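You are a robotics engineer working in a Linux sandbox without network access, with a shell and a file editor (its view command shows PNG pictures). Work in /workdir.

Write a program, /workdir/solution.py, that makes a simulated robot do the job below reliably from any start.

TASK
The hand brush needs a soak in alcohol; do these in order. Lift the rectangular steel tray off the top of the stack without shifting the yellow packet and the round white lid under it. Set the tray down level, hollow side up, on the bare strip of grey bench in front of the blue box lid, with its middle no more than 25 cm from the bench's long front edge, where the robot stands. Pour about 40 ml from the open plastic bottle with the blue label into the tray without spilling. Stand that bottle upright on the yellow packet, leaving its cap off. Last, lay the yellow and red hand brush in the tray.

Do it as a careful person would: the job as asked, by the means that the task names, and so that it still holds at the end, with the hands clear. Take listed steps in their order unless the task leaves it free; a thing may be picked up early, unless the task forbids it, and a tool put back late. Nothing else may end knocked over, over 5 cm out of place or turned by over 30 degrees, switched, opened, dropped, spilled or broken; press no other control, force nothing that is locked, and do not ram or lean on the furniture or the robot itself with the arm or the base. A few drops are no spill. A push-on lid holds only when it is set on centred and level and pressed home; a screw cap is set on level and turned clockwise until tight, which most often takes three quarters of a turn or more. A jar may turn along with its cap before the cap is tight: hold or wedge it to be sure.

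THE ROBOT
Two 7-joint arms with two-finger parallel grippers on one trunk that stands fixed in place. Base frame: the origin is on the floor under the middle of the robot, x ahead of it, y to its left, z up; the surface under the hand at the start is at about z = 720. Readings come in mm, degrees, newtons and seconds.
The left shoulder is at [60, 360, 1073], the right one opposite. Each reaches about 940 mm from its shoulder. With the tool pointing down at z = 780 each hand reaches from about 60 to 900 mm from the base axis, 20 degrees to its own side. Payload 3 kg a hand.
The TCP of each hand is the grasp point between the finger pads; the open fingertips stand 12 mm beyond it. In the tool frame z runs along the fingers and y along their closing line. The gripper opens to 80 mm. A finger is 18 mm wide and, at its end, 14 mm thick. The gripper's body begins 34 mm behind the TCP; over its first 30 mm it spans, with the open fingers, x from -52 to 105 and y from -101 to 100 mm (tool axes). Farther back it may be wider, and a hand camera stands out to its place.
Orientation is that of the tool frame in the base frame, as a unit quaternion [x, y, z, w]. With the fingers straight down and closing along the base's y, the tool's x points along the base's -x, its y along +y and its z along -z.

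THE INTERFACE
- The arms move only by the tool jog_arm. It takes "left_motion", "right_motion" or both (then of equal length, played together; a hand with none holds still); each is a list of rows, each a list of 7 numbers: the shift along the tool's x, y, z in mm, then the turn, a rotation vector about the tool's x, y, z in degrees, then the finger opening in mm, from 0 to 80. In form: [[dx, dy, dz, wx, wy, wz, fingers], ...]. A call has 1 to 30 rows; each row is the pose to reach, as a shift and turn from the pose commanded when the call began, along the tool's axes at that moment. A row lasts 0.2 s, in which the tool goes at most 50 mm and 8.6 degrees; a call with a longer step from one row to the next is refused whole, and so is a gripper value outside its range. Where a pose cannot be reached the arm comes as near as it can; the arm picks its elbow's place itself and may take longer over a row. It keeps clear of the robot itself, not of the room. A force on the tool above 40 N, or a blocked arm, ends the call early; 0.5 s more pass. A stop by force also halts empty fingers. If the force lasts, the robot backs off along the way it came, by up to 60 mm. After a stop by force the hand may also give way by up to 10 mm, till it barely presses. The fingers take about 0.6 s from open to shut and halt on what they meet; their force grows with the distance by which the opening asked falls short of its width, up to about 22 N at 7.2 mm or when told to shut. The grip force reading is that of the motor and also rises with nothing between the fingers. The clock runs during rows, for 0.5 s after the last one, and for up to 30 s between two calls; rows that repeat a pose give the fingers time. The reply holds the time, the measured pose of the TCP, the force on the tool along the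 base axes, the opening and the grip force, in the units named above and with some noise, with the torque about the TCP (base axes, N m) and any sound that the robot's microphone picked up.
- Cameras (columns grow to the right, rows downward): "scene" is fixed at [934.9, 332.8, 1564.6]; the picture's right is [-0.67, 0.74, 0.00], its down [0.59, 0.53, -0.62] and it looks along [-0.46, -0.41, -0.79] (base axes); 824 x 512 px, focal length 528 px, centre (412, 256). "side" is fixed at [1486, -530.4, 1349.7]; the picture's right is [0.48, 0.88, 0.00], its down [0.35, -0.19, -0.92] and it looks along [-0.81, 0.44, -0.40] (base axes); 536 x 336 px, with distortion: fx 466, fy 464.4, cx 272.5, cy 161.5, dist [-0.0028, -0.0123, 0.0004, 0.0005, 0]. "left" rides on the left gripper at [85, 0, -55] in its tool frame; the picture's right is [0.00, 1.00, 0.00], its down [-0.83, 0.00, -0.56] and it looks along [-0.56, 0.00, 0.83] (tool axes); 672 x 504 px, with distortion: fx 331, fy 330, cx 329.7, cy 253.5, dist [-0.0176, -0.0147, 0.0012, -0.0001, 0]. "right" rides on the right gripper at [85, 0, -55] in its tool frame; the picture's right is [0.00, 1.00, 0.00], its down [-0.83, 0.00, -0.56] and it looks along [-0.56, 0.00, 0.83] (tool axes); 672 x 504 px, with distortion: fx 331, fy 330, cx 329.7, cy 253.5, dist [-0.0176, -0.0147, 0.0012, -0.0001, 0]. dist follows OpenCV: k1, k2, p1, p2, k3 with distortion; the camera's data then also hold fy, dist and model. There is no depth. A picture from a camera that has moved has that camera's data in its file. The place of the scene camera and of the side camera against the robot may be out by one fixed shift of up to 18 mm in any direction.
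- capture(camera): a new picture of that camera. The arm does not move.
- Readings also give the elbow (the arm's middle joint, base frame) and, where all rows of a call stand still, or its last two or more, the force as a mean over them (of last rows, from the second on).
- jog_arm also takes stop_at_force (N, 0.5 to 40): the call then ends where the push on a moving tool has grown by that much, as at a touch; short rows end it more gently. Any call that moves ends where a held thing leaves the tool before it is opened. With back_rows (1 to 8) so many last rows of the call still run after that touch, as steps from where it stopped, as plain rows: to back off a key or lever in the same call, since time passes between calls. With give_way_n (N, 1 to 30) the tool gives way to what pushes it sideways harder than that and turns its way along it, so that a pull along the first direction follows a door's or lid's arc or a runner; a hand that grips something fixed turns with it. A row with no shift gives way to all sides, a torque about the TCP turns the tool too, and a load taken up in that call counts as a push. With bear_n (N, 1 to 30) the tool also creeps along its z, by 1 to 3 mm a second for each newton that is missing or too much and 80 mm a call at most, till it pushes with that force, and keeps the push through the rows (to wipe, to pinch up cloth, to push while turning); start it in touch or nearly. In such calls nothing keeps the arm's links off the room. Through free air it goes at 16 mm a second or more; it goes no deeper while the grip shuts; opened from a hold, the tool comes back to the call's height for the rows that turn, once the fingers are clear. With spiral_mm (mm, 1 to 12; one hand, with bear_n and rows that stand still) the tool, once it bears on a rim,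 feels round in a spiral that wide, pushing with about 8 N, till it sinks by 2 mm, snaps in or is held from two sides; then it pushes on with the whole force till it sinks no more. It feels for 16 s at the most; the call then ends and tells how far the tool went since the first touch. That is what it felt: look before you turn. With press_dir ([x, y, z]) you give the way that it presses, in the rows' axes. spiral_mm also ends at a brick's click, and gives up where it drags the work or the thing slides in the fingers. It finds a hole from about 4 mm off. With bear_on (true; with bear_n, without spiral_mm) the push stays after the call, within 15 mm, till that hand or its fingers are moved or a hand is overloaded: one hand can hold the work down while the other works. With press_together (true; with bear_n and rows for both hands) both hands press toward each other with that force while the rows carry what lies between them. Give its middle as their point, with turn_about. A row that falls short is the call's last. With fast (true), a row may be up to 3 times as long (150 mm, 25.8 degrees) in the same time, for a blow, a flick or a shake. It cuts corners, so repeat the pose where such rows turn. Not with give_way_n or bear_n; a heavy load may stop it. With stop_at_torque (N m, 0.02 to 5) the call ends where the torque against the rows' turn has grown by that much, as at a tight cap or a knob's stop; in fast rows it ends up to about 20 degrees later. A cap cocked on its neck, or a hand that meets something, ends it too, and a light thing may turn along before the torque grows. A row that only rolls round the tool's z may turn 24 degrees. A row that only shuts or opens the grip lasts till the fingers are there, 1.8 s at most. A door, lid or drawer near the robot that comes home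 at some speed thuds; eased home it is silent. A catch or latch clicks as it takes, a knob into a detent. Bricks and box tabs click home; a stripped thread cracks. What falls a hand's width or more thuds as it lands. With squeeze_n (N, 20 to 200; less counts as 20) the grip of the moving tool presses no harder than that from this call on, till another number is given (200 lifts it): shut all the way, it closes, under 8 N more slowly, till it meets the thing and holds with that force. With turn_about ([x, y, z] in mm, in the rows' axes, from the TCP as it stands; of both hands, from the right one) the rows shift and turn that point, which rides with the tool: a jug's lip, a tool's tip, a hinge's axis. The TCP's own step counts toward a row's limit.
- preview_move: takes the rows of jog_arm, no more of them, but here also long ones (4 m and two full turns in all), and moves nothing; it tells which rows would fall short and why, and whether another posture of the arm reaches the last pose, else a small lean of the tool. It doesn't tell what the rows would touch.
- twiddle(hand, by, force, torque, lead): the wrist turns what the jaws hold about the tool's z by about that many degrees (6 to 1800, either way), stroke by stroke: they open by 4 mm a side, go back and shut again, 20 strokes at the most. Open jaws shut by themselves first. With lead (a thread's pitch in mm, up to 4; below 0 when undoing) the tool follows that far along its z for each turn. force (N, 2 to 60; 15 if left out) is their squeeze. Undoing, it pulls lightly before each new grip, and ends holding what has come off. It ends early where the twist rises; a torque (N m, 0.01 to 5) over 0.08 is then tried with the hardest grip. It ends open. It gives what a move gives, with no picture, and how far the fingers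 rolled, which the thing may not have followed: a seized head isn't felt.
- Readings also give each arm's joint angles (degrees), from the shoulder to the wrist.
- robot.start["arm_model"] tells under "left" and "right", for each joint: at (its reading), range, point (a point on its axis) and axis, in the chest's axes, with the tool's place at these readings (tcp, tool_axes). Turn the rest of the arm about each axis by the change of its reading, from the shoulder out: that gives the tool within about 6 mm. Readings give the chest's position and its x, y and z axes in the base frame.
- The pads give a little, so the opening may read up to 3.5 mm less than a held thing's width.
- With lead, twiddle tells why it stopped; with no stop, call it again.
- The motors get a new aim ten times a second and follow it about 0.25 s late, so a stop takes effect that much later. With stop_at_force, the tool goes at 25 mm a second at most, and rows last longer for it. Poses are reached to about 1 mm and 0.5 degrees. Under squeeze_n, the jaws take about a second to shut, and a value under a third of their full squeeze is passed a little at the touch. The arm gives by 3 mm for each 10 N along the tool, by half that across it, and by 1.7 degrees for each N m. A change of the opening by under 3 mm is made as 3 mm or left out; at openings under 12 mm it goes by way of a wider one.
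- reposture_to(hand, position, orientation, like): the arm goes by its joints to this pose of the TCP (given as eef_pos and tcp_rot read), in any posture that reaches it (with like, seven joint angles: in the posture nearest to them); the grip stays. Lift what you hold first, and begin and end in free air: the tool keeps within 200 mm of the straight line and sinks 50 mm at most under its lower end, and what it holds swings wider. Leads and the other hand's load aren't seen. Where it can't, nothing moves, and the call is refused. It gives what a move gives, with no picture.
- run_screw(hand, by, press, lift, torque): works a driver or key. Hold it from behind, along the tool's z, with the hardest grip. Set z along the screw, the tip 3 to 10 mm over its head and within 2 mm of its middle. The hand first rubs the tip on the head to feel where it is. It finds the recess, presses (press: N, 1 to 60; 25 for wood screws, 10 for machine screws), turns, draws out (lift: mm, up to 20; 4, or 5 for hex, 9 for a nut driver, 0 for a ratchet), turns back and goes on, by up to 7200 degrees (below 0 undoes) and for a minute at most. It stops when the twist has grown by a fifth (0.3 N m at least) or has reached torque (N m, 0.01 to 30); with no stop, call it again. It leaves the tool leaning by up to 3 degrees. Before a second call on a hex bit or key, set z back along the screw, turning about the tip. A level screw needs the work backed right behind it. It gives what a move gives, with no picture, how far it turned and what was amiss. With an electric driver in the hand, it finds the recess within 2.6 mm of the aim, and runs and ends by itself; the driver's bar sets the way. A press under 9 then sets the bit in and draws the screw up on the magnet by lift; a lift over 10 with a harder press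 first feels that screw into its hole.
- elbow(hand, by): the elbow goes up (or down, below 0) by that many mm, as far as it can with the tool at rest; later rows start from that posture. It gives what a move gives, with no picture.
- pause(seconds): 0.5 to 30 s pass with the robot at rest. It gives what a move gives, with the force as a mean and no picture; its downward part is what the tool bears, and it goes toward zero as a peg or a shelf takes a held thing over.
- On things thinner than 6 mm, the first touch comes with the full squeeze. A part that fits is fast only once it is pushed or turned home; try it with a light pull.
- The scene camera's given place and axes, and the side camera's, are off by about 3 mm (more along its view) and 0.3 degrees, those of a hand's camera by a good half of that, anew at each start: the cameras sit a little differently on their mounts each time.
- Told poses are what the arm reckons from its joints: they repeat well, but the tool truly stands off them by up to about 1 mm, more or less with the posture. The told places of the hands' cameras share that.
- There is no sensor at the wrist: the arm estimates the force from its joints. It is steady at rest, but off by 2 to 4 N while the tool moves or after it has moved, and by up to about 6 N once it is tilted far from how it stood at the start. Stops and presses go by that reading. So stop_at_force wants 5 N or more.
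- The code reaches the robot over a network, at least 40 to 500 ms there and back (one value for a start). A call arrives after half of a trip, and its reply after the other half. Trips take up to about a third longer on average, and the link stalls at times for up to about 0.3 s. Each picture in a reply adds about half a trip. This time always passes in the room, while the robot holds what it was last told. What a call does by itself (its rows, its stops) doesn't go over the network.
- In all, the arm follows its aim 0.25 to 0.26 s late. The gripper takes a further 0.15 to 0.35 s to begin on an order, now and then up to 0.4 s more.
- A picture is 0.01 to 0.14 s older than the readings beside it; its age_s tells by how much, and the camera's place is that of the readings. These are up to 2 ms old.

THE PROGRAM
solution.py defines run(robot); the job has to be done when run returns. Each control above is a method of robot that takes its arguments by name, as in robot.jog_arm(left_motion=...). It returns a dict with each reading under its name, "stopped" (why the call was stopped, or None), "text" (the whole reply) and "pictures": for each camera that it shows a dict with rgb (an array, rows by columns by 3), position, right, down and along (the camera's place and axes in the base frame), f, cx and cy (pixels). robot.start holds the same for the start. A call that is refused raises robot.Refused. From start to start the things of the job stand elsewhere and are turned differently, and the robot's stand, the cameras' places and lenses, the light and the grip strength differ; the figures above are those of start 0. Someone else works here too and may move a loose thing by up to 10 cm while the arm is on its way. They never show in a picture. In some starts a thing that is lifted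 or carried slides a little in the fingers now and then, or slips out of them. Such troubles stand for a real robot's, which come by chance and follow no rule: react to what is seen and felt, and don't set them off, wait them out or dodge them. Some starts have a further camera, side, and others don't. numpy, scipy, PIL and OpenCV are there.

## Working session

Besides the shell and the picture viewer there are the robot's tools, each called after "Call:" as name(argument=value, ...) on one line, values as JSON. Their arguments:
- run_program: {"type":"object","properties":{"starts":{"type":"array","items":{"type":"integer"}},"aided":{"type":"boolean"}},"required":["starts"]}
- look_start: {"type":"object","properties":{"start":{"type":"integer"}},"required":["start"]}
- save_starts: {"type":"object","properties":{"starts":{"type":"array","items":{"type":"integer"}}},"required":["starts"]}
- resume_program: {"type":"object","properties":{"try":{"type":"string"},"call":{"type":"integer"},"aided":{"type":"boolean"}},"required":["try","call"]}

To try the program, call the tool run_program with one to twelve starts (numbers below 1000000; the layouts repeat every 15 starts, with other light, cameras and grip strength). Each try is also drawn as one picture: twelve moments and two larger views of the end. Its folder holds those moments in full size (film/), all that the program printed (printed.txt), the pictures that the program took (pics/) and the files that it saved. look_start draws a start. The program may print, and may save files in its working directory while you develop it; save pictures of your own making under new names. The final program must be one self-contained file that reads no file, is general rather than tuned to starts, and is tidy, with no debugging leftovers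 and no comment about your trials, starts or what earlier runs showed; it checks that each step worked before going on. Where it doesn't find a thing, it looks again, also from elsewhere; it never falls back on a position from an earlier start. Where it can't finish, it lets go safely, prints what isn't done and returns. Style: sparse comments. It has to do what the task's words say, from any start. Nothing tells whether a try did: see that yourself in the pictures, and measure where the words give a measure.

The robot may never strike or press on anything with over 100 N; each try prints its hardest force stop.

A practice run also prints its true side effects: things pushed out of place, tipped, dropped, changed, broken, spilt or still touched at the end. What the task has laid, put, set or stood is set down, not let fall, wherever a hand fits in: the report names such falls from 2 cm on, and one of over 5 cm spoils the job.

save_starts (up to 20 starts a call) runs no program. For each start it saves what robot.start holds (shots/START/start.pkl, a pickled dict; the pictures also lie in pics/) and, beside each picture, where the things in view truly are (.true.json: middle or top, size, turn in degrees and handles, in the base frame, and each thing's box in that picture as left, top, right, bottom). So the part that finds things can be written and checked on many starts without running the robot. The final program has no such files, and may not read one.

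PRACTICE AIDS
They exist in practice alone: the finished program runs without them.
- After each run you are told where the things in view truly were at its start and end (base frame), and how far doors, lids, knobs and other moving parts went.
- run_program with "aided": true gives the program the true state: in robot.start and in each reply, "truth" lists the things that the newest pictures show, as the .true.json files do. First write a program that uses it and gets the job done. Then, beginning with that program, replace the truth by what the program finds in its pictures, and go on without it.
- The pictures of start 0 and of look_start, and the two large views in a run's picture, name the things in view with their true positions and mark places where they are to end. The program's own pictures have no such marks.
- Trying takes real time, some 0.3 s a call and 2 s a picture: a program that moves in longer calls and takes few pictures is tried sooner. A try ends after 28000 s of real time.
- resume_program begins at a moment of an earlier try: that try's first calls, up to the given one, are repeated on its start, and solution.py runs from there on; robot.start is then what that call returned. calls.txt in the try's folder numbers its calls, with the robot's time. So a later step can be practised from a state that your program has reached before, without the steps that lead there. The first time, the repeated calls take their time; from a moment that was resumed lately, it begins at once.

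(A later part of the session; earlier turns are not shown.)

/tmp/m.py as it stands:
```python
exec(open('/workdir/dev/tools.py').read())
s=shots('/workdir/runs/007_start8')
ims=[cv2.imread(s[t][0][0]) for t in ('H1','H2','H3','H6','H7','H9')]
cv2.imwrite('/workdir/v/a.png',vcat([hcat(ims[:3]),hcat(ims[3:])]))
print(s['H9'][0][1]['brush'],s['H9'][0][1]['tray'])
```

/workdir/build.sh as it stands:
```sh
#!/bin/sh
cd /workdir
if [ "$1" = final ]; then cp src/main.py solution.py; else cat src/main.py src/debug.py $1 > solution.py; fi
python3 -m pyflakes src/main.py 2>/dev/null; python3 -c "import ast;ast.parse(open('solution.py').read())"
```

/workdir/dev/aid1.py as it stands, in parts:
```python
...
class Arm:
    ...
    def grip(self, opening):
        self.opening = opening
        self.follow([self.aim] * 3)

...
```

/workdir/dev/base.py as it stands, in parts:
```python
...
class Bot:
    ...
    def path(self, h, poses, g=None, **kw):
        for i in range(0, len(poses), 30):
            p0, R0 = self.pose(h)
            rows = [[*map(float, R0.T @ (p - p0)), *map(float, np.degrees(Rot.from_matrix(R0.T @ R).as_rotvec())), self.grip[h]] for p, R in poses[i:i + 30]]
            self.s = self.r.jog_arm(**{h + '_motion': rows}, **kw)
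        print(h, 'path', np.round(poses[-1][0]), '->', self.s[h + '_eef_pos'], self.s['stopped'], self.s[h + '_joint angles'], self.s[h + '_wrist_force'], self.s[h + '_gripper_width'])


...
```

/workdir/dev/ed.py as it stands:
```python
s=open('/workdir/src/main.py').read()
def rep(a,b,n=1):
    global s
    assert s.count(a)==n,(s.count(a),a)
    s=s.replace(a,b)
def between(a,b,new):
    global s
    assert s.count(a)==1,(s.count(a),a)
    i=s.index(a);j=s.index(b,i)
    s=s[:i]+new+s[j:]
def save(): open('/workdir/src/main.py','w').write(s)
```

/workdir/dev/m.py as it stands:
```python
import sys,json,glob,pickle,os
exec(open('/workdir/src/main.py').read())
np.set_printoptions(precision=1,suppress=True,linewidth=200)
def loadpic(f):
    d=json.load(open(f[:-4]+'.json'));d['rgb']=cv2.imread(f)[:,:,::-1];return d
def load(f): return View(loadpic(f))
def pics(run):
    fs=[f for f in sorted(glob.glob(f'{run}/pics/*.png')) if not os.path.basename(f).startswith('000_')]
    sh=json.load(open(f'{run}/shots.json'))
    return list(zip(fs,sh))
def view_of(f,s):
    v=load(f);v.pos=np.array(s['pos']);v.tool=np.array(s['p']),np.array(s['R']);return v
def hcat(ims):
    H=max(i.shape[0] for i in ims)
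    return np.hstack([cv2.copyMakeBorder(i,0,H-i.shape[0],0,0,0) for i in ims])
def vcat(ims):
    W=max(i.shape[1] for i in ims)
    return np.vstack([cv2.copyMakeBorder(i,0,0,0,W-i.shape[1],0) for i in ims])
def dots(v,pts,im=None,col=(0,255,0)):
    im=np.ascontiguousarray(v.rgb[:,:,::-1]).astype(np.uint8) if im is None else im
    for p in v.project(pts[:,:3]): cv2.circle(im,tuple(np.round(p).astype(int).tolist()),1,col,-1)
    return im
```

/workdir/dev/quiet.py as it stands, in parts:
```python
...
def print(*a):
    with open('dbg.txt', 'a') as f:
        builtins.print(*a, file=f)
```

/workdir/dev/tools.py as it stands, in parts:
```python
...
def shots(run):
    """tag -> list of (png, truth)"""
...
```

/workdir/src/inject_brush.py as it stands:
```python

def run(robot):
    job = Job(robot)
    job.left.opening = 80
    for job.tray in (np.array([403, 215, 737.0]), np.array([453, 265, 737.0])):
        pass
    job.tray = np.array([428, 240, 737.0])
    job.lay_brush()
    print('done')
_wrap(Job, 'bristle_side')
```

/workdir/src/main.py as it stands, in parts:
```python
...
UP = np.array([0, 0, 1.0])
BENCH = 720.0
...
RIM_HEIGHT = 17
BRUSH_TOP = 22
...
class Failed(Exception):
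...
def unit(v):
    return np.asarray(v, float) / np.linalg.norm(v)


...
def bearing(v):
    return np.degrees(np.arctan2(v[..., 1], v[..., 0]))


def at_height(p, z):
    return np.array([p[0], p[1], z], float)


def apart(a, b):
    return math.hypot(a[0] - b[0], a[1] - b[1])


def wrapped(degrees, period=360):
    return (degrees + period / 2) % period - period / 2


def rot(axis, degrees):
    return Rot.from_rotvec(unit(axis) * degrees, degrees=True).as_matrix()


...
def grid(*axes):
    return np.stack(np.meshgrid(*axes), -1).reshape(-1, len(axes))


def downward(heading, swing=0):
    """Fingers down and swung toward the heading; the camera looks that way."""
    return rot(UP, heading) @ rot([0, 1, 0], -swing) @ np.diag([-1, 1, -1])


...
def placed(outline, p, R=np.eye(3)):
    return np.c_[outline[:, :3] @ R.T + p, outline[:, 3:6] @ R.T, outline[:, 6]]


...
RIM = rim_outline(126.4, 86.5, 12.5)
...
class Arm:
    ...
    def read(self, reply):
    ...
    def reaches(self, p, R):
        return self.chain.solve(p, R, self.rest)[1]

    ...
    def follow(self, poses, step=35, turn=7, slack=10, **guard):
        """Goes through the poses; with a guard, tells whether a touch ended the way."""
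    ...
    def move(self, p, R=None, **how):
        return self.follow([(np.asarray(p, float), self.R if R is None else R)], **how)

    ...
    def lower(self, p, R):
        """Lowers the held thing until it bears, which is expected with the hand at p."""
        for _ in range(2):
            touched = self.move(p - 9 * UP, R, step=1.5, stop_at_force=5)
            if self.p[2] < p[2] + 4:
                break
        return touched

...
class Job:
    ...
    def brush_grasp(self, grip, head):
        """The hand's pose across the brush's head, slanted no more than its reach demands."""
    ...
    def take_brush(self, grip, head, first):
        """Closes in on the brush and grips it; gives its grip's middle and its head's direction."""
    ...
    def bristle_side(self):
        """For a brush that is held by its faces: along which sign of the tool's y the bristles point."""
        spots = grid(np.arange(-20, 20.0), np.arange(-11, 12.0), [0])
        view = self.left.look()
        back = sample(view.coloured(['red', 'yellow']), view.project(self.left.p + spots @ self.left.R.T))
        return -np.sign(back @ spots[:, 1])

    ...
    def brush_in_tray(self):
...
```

```bash
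cd /workdir; python3 - <<'E'
exec(open('/workdir/dev/ed.py').read())
between("    def brush_grasp(self, grip, head):","    def take_brush(","""    def brush_grasp(self, grip, head):
        \"\"\"The hand's pose across the brush's head, slanted no more than its reach demands.\"\"\"
        bottom = max(grip[2] - BRUSH_TOP, BENCH)
        middle = at_height(grip + 32 * head, bottom + BRUSH_TOP - 2.5)
        # Where the tray's wall runs between the fingers, their tips stay above it.
        rim = np.abs((placed(RIM, self.tray, self.tray_axes)[:, :3] - middle) @ rot(UP, bearing(head)))
        floor = max(bottom, BENCH + RIM_HEIGHT) if np.any((rim[:, 0] < 15) & (rim[:, 1] < 39)) else bottom
        shoulder = self.left.chain.points[1]
        outward = unit(at_height(middle - shoulder, 0))
        side = np.sign(np.cross(head, -UP) @ outward)
        ways = sorted((1, -1), key=lambda s: abs(wrapped(bearing(s * head) + 50)))
        slants = [(0, 0)] * (apart(middle, shoulder) < 600) + [(12, 7), (13, 12), (15, 13), (17, 14), (20, 14)]
        for lean, swing in slants:
            for way in ways:
                R = rot(head, lean * side) @ downward(bearing(way * head), swing)
                tips = grid([-9, 9], [-35, 35], [12]) @ R[2]
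                p = middle + R[:, 2] * (max(floor + 1 - tips.min(), bottom + 17) - middle[2]) / R[2, 2]
                if self.left.reaches(p + 3 * outward, R):
                    return p, R
        raise Failed('the brush is out of reach')

""")
between("    def carry_brush(self, grip, head):","    def brush_in_tray(","""    def brush_release(self, grip, head):
        \"\"\"The hand's pose that lays the held brush lengthwise into the tray.\"\"\"
        arm = self.left
        lengthwise = self.tray_axes[:, 0] * np.sign(self.tray_axes[1, 0] * (arm.R[:, 0] @ head))
        turn = rot(UP, bearing(lengthwise) - bearing(head))
        held = arm.p - at_height(grip, max(grip[2] - BRUSH_TOP, BENCH))
        p, R = at_height(self.tray, BENCH + 3) - 54 * lengthwise + turn @ held, turn @ arm.R
        on_side, on_back = arm.width < 26, grip[2] < BENCH + 13
        if on_side or on_back:
            # The handle has to slope up over the rim.
            p, R = p + 11 * UP, rot(np.cross(UP, lengthwise), 10) @ R
        axis, lean = np.cross(UP, R[:, 1]), math.degrees(math.asin(R[2, 1]))
        if on_side:
            # Set down leaning, it sinks onto its bristles.
            side = self.bristle_side()
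            for roll in (26, 22, 18):
                pose = p - 8 * side * np.cross(axis, UP), rot(axis, lean + side * roll) @ R
                if arm.reaches(*pose):
                    return pose
        # The brush may settle flat against the leaning pads, so half of the lean is taken back.
        return p, rot(axis, lean / 2) @ R

    def carry_brush(self, grip, head):
        arm = self.left
        goal, R = self.brush_release(grip, head)
        arm.move(arm.p + 20 * UP, step=6)
        arm.move(arm.p - 60 * arm.R[:, 2], step=15)
        short = (arm.p - goal) * min(1, 220 / (apart(arm.p, goal) + 1))
        arm.follow([(at_height(goal + short, arm.p[2]), R), (goal + 28 * UP, R), (goal + 14 * UP, R)], step=22)
        arm.lower(goal, R)

""")
save()
E
./build.sh src/inject_brush.py
awk '$2>196 && $2<205' runs/024_start49/calls.txt; grep -n 'INJECT brush' -A6 runs/024_start51/dbg.txt | cut -c1-60;  awk '$2>210 && $2<219' runs/024_start51/calls.txt; head -3 runs/018_start40/calls.txt; cat runs/018_start40/calls.txt | wc -l; head -3 runs/018_start40/dbg.txt runs/019_start33/dbg.txt | cut -c1-80; grep -n 'INJECT brush' -A6 runs/017_start40/dbg.txt | cut -c1-60;
```

```text
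156 197.6 s jog_arm
157 199.2 s jog_arm
158 200.2 s jog_arm
159 202.6 s reposture_to
160 202.7 s capture
282:INJECT brush 461.541100731665 0.0
283-210 l carry_brush [442, 222, 780] q=[-2, 19, 14, 156, -2
284-212 l pause [442, 222, 780] q=[-2, 19, 14, 156, -25, -3,
285-213 l set_fingers [442, 222, 780] q=[-2, 19, 14, 156, -2
286-215 l withdraw [438, 226, 819] q=[-22, 12, 35, 160, -19,
287-216 l withdraw [463, 227, 899] q=[-43, -9, 64, 155, 32, 
288-218 l go [406, 245, 931] q=[-32, -28, 56, 160, 35, 43, -
167 211.5 s pause
168 213.3 s jog_arm
169 214.8 s jog_arm
170 216.0 s jog_arm
171 217.5 s jog_arm
172 217.6 s capture
1 2.4 s reposture_to
2 4.6 s reposture_to
3 4.8 s capture
163
==> runs/018_start40/dbg.txt <==
218 l __init__ [704, 119, 900] q=[3, 32, 19, 105, -16, 33, -50] w=43.9 
218 r __init__ [420, -380, 998] q=[-30, 4, 0, 138, 49, 100, 28] w=79.9 
220 l go [442, 389, 944] q=[-19, -17, 15, 157, 8, 39, -100] w=79.9 

==> runs/019_start33/dbg.txt <==
162 l __init__ [538, 189, 901] q=[-13, 8, 32, 143, -3, 21, -65] w=44.2 
162 r __init__ [421, -380, 1000] q=[-25, 4, -5, 138, 48, 100, 28] w=79.9 
164 l go [442, 390, 944] q=[-22, -17, 19, 158, 9, 39, -102] w=79.9 
234:INJECT brush 203.93776257933672 0.0
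235-211 l carry_brush [687, 115, 838] q=[6, 37, 16, 108, -19
236-213 l pause [687, 115, 838] q=[6, 37, 16, 108, -19, 25, 
237-215 l set_fingers [687, 115, 838] q=[6, 37, 16, 108, -19
238-217 l withdraw [679, 118, 876] q=[4, 31, 18, 111, -17, 2
239-218 l withdraw [704, 119, 900] q=[3, 32, 19, 105, -16, 3
240-220 l travel [651, 100, 925] q=[19, 26, 6, 104, -3, 50, 
```

```bash
cd /workdir; awk '$2>216 && $2<219' runs/017_start40/calls.txt; awk '$2>160 && $2<163' runs/015_start33/calls.txt
```

```text
138 216.6 s jog_arm
139 217.5 s jog_arm
118 161.1 s jog_arm
119 162.1 s jog_arm
```

Call:
resume_program(try="024_start49", call=158)

```text
start 49: the program ran to its end; ended at 241 s after 26 calls; force stops 0; side effects: hand brush tipped; picture: runs/025_start49/film.png
truly, at the start (base frame, mm): steel dish for used swabs middle [380.0, 50.0, 771.0], turned -90.0 degrees; bench front top [378.0, 220.0, 720.0], turned -90.0 degrees; alcohol refill bottle middle [420.0, -232.0, 795.0], turned 78.0 degrees; yellow taped packet middle [380.0, 50.0, 747.0], turned -90.0 degrees; yellow hand brush middle [820.0, 112.0, 732.0], turned -73.0 degrees; black right sandal middle [716.0, 309.0, 760.0], turned 136.0 degrees; pale blue toothbrush middle [715.0, 141.0, 727.0], turned 95.0 degrees; blue screw cap middle [500.0, -200.0, 728.0], turned -90.0 degrees; steel pump dish middle [930.0, 292.0, 815.0], slid to -0.0 (shut 0.0, open 6.0); cotton swab middle [868.0, 439.0, 747.0], turned -74.0 degrees; cotton swab middle [865.0, 445.0, 743.0], turned -99.0 degrees; cotton swab middle [867.0, 434.0, 741.0], turned -66.0 degrees; cotton swab middle [870.0, 444.0, 743.0], turned -99.0 degrees; cotton swab middle [871.0, 436.0, 741.0], turned -66.0 degrees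; steel pump collar middle [930.0, 292.0, 768.0], turned -81.0 degrees; cotton swab middle [871.0, 430.0, 735.0], turned -51.0 degrees
truly, at the end (base frame, mm): steel dish for used swabs middle [405.0, 265.0, 729.0], turned -90.0 degrees; bench front top [378.0, 220.0, 720.0], turned -90.0 degrees; alcohol refill bottle middle [380.0, 43.0, 837.0], turned 154.0 degrees; yellow taped packet middle [380.0, 46.0, 747.0], turned -90.0 degrees; yellow hand brush middle [419.0, 286.0, 746.0], turned -83.0 degrees; blue screw cap middle [500.0, -200.0, 728.0], turned -90.0 degrees; cream brush cup middle [610.0, -520.0, 768.0], turned -90.0 degrees; black right sandal middle [716.0, 310.0, 760.0], turned 136.0 degrees
truly, parts that move: steel pump dish slides from 0 (shut) to 6 (open) mm: -0 at the start, -0 to -0 on the way, -0 at the end
done
```

Call:
resume_program(try="024_start51", call=170)

```text
start 51: the program ran to its end; ended at 279 s after 43 calls; force stops 0; side effects: spilled 9 ml or g; something was spilt; picture: runs/026_start51/film.png
truly, at the start (base frame, mm): steel dish for used swabs middle [380.0, 0.0, 771.0], turned -90.0 degrees; bench front top [378.0, 170.0, 720.0], turned -90.0 degrees; alcohol refill bottle middle [362.0, -130.0, 795.0], turned 14.0 degrees; yellow taped packet middle [380.0, 0.0, 747.0], turned -90.0 degrees; yellow hand brush middle [820.0, 62.0, 732.0], turned -73.0 degrees; black right sandal middle [716.0, 259.0, 760.0], turned 136.0 degrees; pale blue toothbrush middle [715.0, 91.0, 727.0], turned 95.0 degrees; white wipe middle [775.0, -91.0, 750.0], its own corners [[769.0, -13.0, 747.0], [708.0, -155.0, 721.0], [822.0, -179.0, 720.0], [794.0, -19.0, 744.0]], 58% lying open;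 steel pump dish middle [930.0, 242.0, 815.0], slid to -0.0 (shut 0.0, open 6.0); blue screw cap middle [500.0, -250.0, 728.0], turned -90.0 degrees; steel pump collar middle [930.0, 242.0, 768.0], turned -81.0 degrees; yellow tape roll middle [780.0, -48.0, 735.0], turned -50.0 degrees; white pail lid middle [380.0, 0.0, 726.0], turned -90.0 degrees
truly, at the end (base frame, mm): steel dish for used swabs middle [348.0, 239.0, 729.0], turned -91.0 degrees; bench front top [378.0, 170.0, 720.0], turned -90.0 degrees; alcohol refill bottle middle [382.0, -5.0, 837.0], turned 33.0 degrees; yellow taped packet middle [380.0, 1.0, 747.0], turned -90.0 degrees; yellow hand brush middle [350.0, 261.0, 738.0], turned -91.0 degrees; blue screw cap middle [500.0, -250.0, 728.0], turned -90.0 degrees; cream brush cup middle [610.0, -570.0, 768.0], turned -90.0 degrees; black right sandal middle [716.0, 259.0, 760.0], turned 136.0 degrees
truly, parts that move: steel pump dish slides from 0 (shut) to 6 (open) mm: -0 at the start, -0 to -0 on the way, -0 at the end
done
```

```bash
cd /workdir; for r in 025_start49 026_start51; do echo == $r; grep -v ' pic \|fits\|withdraw' runs/$r/dbg.txt | cut -c1-125; done; python3 - <<'E'
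exec(open('dev/m.py').read())
import re
rows=[]
for r in ('025_start49','026_start51'):
    sh=json.load(open(f'runs/{r}/shots.json'))
    fs=[f for f in sorted(glob.glob(f'runs/{r}/pics/*.png')) if not os.path.basename(f).startswith('000_')][-len(sh):]
    k=[i for i,s in enumerate(sh) if s['who'][0]=='_lower2'][0]
    rows.append(hcat([cv2.resize(cv2.imread(f),None,fx=.72,fy=.72) for f in fs[k-1:k+2]]))
    print(np.round(np.array(sh[k]['R']),2))
cv2.imwrite('v/a.png',vcat(rows))
E
```

```text
== 025_start49
200 l __init__ [702, 173, 900] q=[-6, 30, 22, 108, -15, 34, -58] w=43.7 
200 r __init__ [422, -379, 999] q=[-24, 5, -6, 138, 49, 101, 28] w=79.9 
203 l go [443, 390, 944] q=[-23, -17, 20, 157, 9, 39, -101] w=79.9 
  > find_tray ([405.17, 265.65, 736.82], R[-89.8, -0.2, -0.2])
  > watch_tray 34.34
206 l travel [560, 180, 1060] q=[5, -5, 15, 127, 0, 53, 10] w=79.9 
  > find_brush ([720.84, 191.31, 742.0], [-0.46, -0.89, -0.0])
208 l travel [686, 177, 924] q=[13, 27, 4, 103, -2, 50, 8] w=79.9 
  > find_brush ([720.33, 190.32, 742.0], [-0.47, -0.88, -0.0])
212 l take_brush [691, 187, 858] q=[-15, 35, 30, 111, -13, 28, -99] w=79.9 
  > find_brush ([715.82, 182.02, 742.0], [-0.46, -0.89, -0.0])
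214 l take_brush [695, 168, 796] q=[-9, 44, 25, 107, -16, 24, -96] w=41.8 
  > find_brush ([716.57, 187.78, 753.1], [-0.47, -0.89, -0.0])
216 l take_brush [702, 160, 753] q=[-6, 50, 22, 103, -18, 21, -95] w=41.8 
218 l set_fingers [702, 161, 753] q=[-6, 50, 22, 103, -18, 21, -95] w=22.2 
  > take_brush ([716.57, 187.78, 753.1], [-0.47, -0.89, -0.0])
  > bristle_side -1.00
219 l carry_brush [702, 161, 772] q=[-7, 47, 24, 104, -17, 22, -95] w=22.2 
221 l carry_brush [694, 173, 830] q=[-12, 39, 28, 110, -15, 26, -96] w=22.2 
226 l carry_brush [413, 288, 771] q=[-47, 25, 47, 154, -137, 26, 37] w=22.2 
228 l lower [413, 289, 766] q=[-47, 27, 46, 154, -138, 27, 37] w=22.2 stopped in row 6 (left hand): the force on the tool cha
229 l lower [413, 288, 766] q=[-47, 27, 46, 154, -138, 27, 37] w=22.2 stopped in row 3 (left hand): the force on the tool cha
230 l set_fingers [413, 288, 766] q=[-47, 27, 46, 154, -138, 27, 37] w=44.0 
235 l go [409, 294, 921] q=[-103, -11, 109, 137, -164, -33, 84] w=79.9 
  > find_tray ([406.21, 265.9, 736.39], R[-90.1, -0.4, 0.3])
  > find_brush ([422.7, 313.72, 747.39], [0.12, -0.99, -0.0])
  > brush_in_tray True
236 l go [413, 302, 929] q=[-101, -9, 106, 137, -165, -32, 83] w=79.9 
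241 l travel [480, 490, 1020] q=[4, -16, -21, 143, -7, 52, -102] w=79.9 
== 026_start51
216 l __init__ [464, 227, 899] q=[-43, -9, 64, 155, 32, 23, -97] w=43.7 
216 r __init__ [420, -379, 1001] q=[-25, 4, -5, 138, 49, 100, 28] w=80.2 
218 l go [443, 390, 946] q=[-48, -22, 46, 156, 24, 43, -112] w=79.8 
  > find_tray ([407.06, 216.51, 737.4], R[-89.8, 0.1, -0.3])
  > watch_tray 31.47
222 l travel [560, 180, 1060] q=[9, -5, 11, 127, 0, 53, 10] w=79.8 
  > find_brush None
224 l travel [480, 300, 1070] q=[14, -21, -5, 141, -2, 60, -50] w=79.8 
  > find_brush ([465.83, 250.69, 742.0], [0.0, -1.0, -0.0])
227 l travel [431, 236, 924] q=[11, -12, 8, 157, 3, 35, 7] w=79.8 
  > find_brush ([462.96, 253.03, 742.0], [-0.0, -1.0, -0.0])
230 l take_brush [463, 221, 870] q=[15, 2, 4, 151, 0, 26, -72] w=79.8 
  > find_brush ([465.24, 250.52, 742.0], [-0.0, -1.0, -0.0])
232 l take_brush [465, 219, 796] q=[16, 16, 2, 150, -4, 15, -68] w=41.8 
  > find_brush ([465.2, 250.26, 742.0], [-0.0, -1.0, -0.0])
234 l take_brush [465, 218, 750] q=[17, 25, 2, 147, -6, 8, -67] w=41.8 
236 l set_fingers [465, 218, 750] q=[17, 25, 2, 148, -6, 8, -67] w=29.6 
  > take_brush ([465.2, 250.26, 742.0], [-0.0, -1.0, -0.0])
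238 l carry_brush [465, 218, 770] q=[15, 21, 3, 149, -5, 10, -68] w=29.6 
239 l carry_brush [465, 218, 830] q=[13, 10, 6, 151, -2, 20, -70] w=29.6 
241 l carry_brush [407, 238, 767] q=[16, 17, 1, 159, -8, 4, -64] w=29.6 
244 l lower [407, 238, 750] q=[17, 21, 0, 158, -8, 1, -64] w=29.6 stopped in row 14 (left hand): the force on the tool change
246 l set_fingers [407, 238, 750] q=[17, 21, 0, 158, -8, 1, -64] w=43.7 
250 l go [406, 246, 929] q=[12, -17, 7, 161, 3, 36, -74] w=79.8 
  > find_tray ([350.6, 236.13, 736.02], R[-90.4, -0.5, 1.0])
  > find_brush ([409.38, 272.2, 747.02], [-0.01, -1.0, -0.0])
  > brush_in_tray False
254 l travel [372, 223, 924] q=[14, -21, 11, 166, 7, 36, 9] w=79.8 
  > find_brush ([407.69, 274.02, 742.0], [-0.01, -1.0, -0.0])
257 l take_brush [408, 242, 870] q=[23, -6, -4, 162, -1, 24, -72] w=79.8 
  > find_brush ([409.26, 270.79, 742.0], [-0.01, -1.0, -0.0])
259 l take_brush [409, 239, 795] q=[23, 11, -3, 160, 2, 9, -73] w=41.8 
  > find_brush ([409.46, 270.51, 742.0], [-0.02, -1.0, -0.0])
261 l take_brush [410, 238, 750] q=[20, 21, 0, 158, 3, 2, -74] w=41.8 
263 l set_fingers [410, 238, 751] q=[20, 21, 0, 158, 3, 2, -74] w=28.5 
  > take_brush ([409.46, 270.51, 742.0], [-0.02, -1.0, -0.0])
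264 l carry_brush [409, 238, 770] q=[20, 16, 0, 159, 2, 5, -74] w=28.5 
266 l carry_brush [409, 238, 830] q=[20, 3, -1, 161, 1, 16, -72] w=28.5 
268 l carry_brush [352, 258, 767] q=[21, 14, 0, 169, 4, -3, -74] w=28.5 
270 l lower [352, 258, 756] q=[19, 17, 1, 168, 4, -4, -74] w=28.5 stopped in row 10 (left hand): the force on the tool change
272 l set_fingers [352, 258, 756] q=[19, 17, 1, 168, 4, -4, -74] w=43.3 
276 l go [350, 266, 930] q=[20, -30, -3, 172, -2, 38, -71] w=79.4 
  > find_tray ([349.8, 238.08, 736.79], R[-90.9, -0.3, 0.6])
  > find_brush ([352.27, 291.04, 747.79], [-0.02, -1.0, -0.0])
  > brush_in_tray True
279 l go [480, 490, 1020] q=[7, -16, -24, 143, -8, 52, -101] w=79.4 
[[ 0.   0.9  0.4]
 [ 1.  -0.   0. ]
 [ 0.1  0.4 -0.9]]
[[-0.  1.  0.]
 [ 1.  0.  0.]
 [ 0.  0. -1.]]
```

View /workdir/v/a.png

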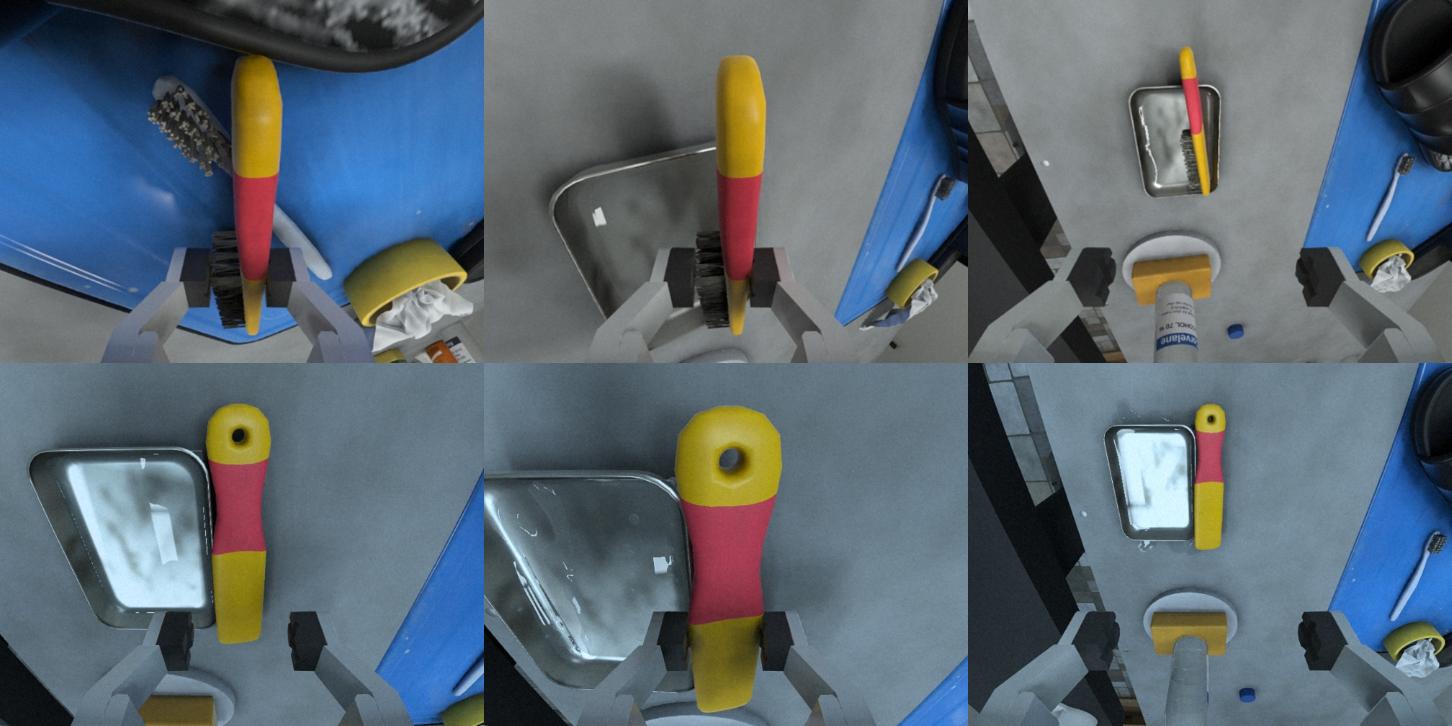

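```bash
cd /workdir; python3 - <<'E'
exec(open('/workdir/dev/ed.py').read())
rep("floor = max(bottom, BENCH + RIM_HEIGHT) if","floor = max(bottom, BENCH + RIM_HEIGHT + 2) if")
between("        on_side, on_back = ","        # The brush may settle","""        axis, lean = np.cross(UP, R[:, 1]), math.degrees(math.asin(R[2, 1]))
        if arm.width < 26:
            # It lay on its side; let go leaning, with the handle on the rim, it rolls onto its bristles.
            side = self.bristle_side()
            for roll in (24, 19, 14):
                pose = p + 12 * UP - 8 * side * np.cross(axis, UP), rot(axis, lean + side * roll) @ R
                if arm.reaches(*pose):
                    return pose
        elif grip[2] < BENCH + 13:
            # It lay on its back, so the handle has to slope up over the rim.
            p, R = p + 11 * UP, rot(np.cross(UP, lengthwise), 10) @ R
""")
save()
E
./build.sh src/inject_brush.py; echo ok
```

```text
ok
```

Call:
resume_program(try="024_start51", call=170)

```text
start 51: the program ran to its end; ended at 253 s after 25 calls; force stops 0; side effects: none; picture: runs/027_start51/film.png
truly, at the start (base frame, mm): steel dish for used swabs middle [380.0, 0.0, 771.0], turned -90.0 degrees; bench front top [378.0, 170.0, 720.0], turned -90.0 degrees; alcohol refill bottle middle [362.0, -130.0, 795.0], turned 14.0 degrees; yellow taped packet middle [380.0, 0.0, 747.0], turned -90.0 degrees; yellow hand brush middle [820.0, 62.0, 732.0], turned -73.0 degrees; black right sandal middle [716.0, 259.0, 760.0], turned 136.0 degrees; pale blue toothbrush middle [715.0, 91.0, 727.0], turned 95.0 degrees; white wipe middle [775.0, -91.0, 750.0], its own corners [[769.0, -13.0, 747.0], [708.0, -155.0, 721.0],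 [822.0, -179.0, 720.0], [794.0, -19.0, 744.0]], 58% lying open; steel pump dish middle [930.0, 242.0, 815.0], slid to -0.0 (shut 0.0, open 6.0); blue screw cap middle [500.0, -250.0, 728.0], turned -90.0 degrees; steel pump collar middle [930.0, 242.0, 768.0], turned -81.0 degrees; yellow tape roll middle [780.0, -48.0, 735.0], turned -50.0 degrees; white pail lid middle [380.0, 0.0, 726.0], turned -90.0 degrees
truly, at the end (base frame, mm): steel dish for used swabs middle [405.0, 217.0, 729.0], turned -90.0 degrees; bench front top [378.0, 170.0, 720.0], turned -90.0 degrees; alcohol refill bottle middle [382.0, -5.0, 837.0], turned 33.0 degrees; yellow taped packet middle [380.0, 1.0, 747.0], turned -90.0 degrees; yellow hand brush middle [405.0, 242.0, 738.0], turned -91.0 degrees; blue screw cap middle [500.0, -250.0, 728.0], turned -90.0 degrees; cream brush cup middle [610.0, -570.0, 768.0], turned -90.0 degrees; black right sandal middle [716.0, 259.0, 760.0], turned 136.0 degrees
truly, parts that move: steel pump dish slides from 0 (shut) to 6 (open) mm: -0 at the start, -0 to -0 on the way, -0 at the end
done
```

```bash
cd /workdir; ./build.sh
```

```text
(no output)
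```

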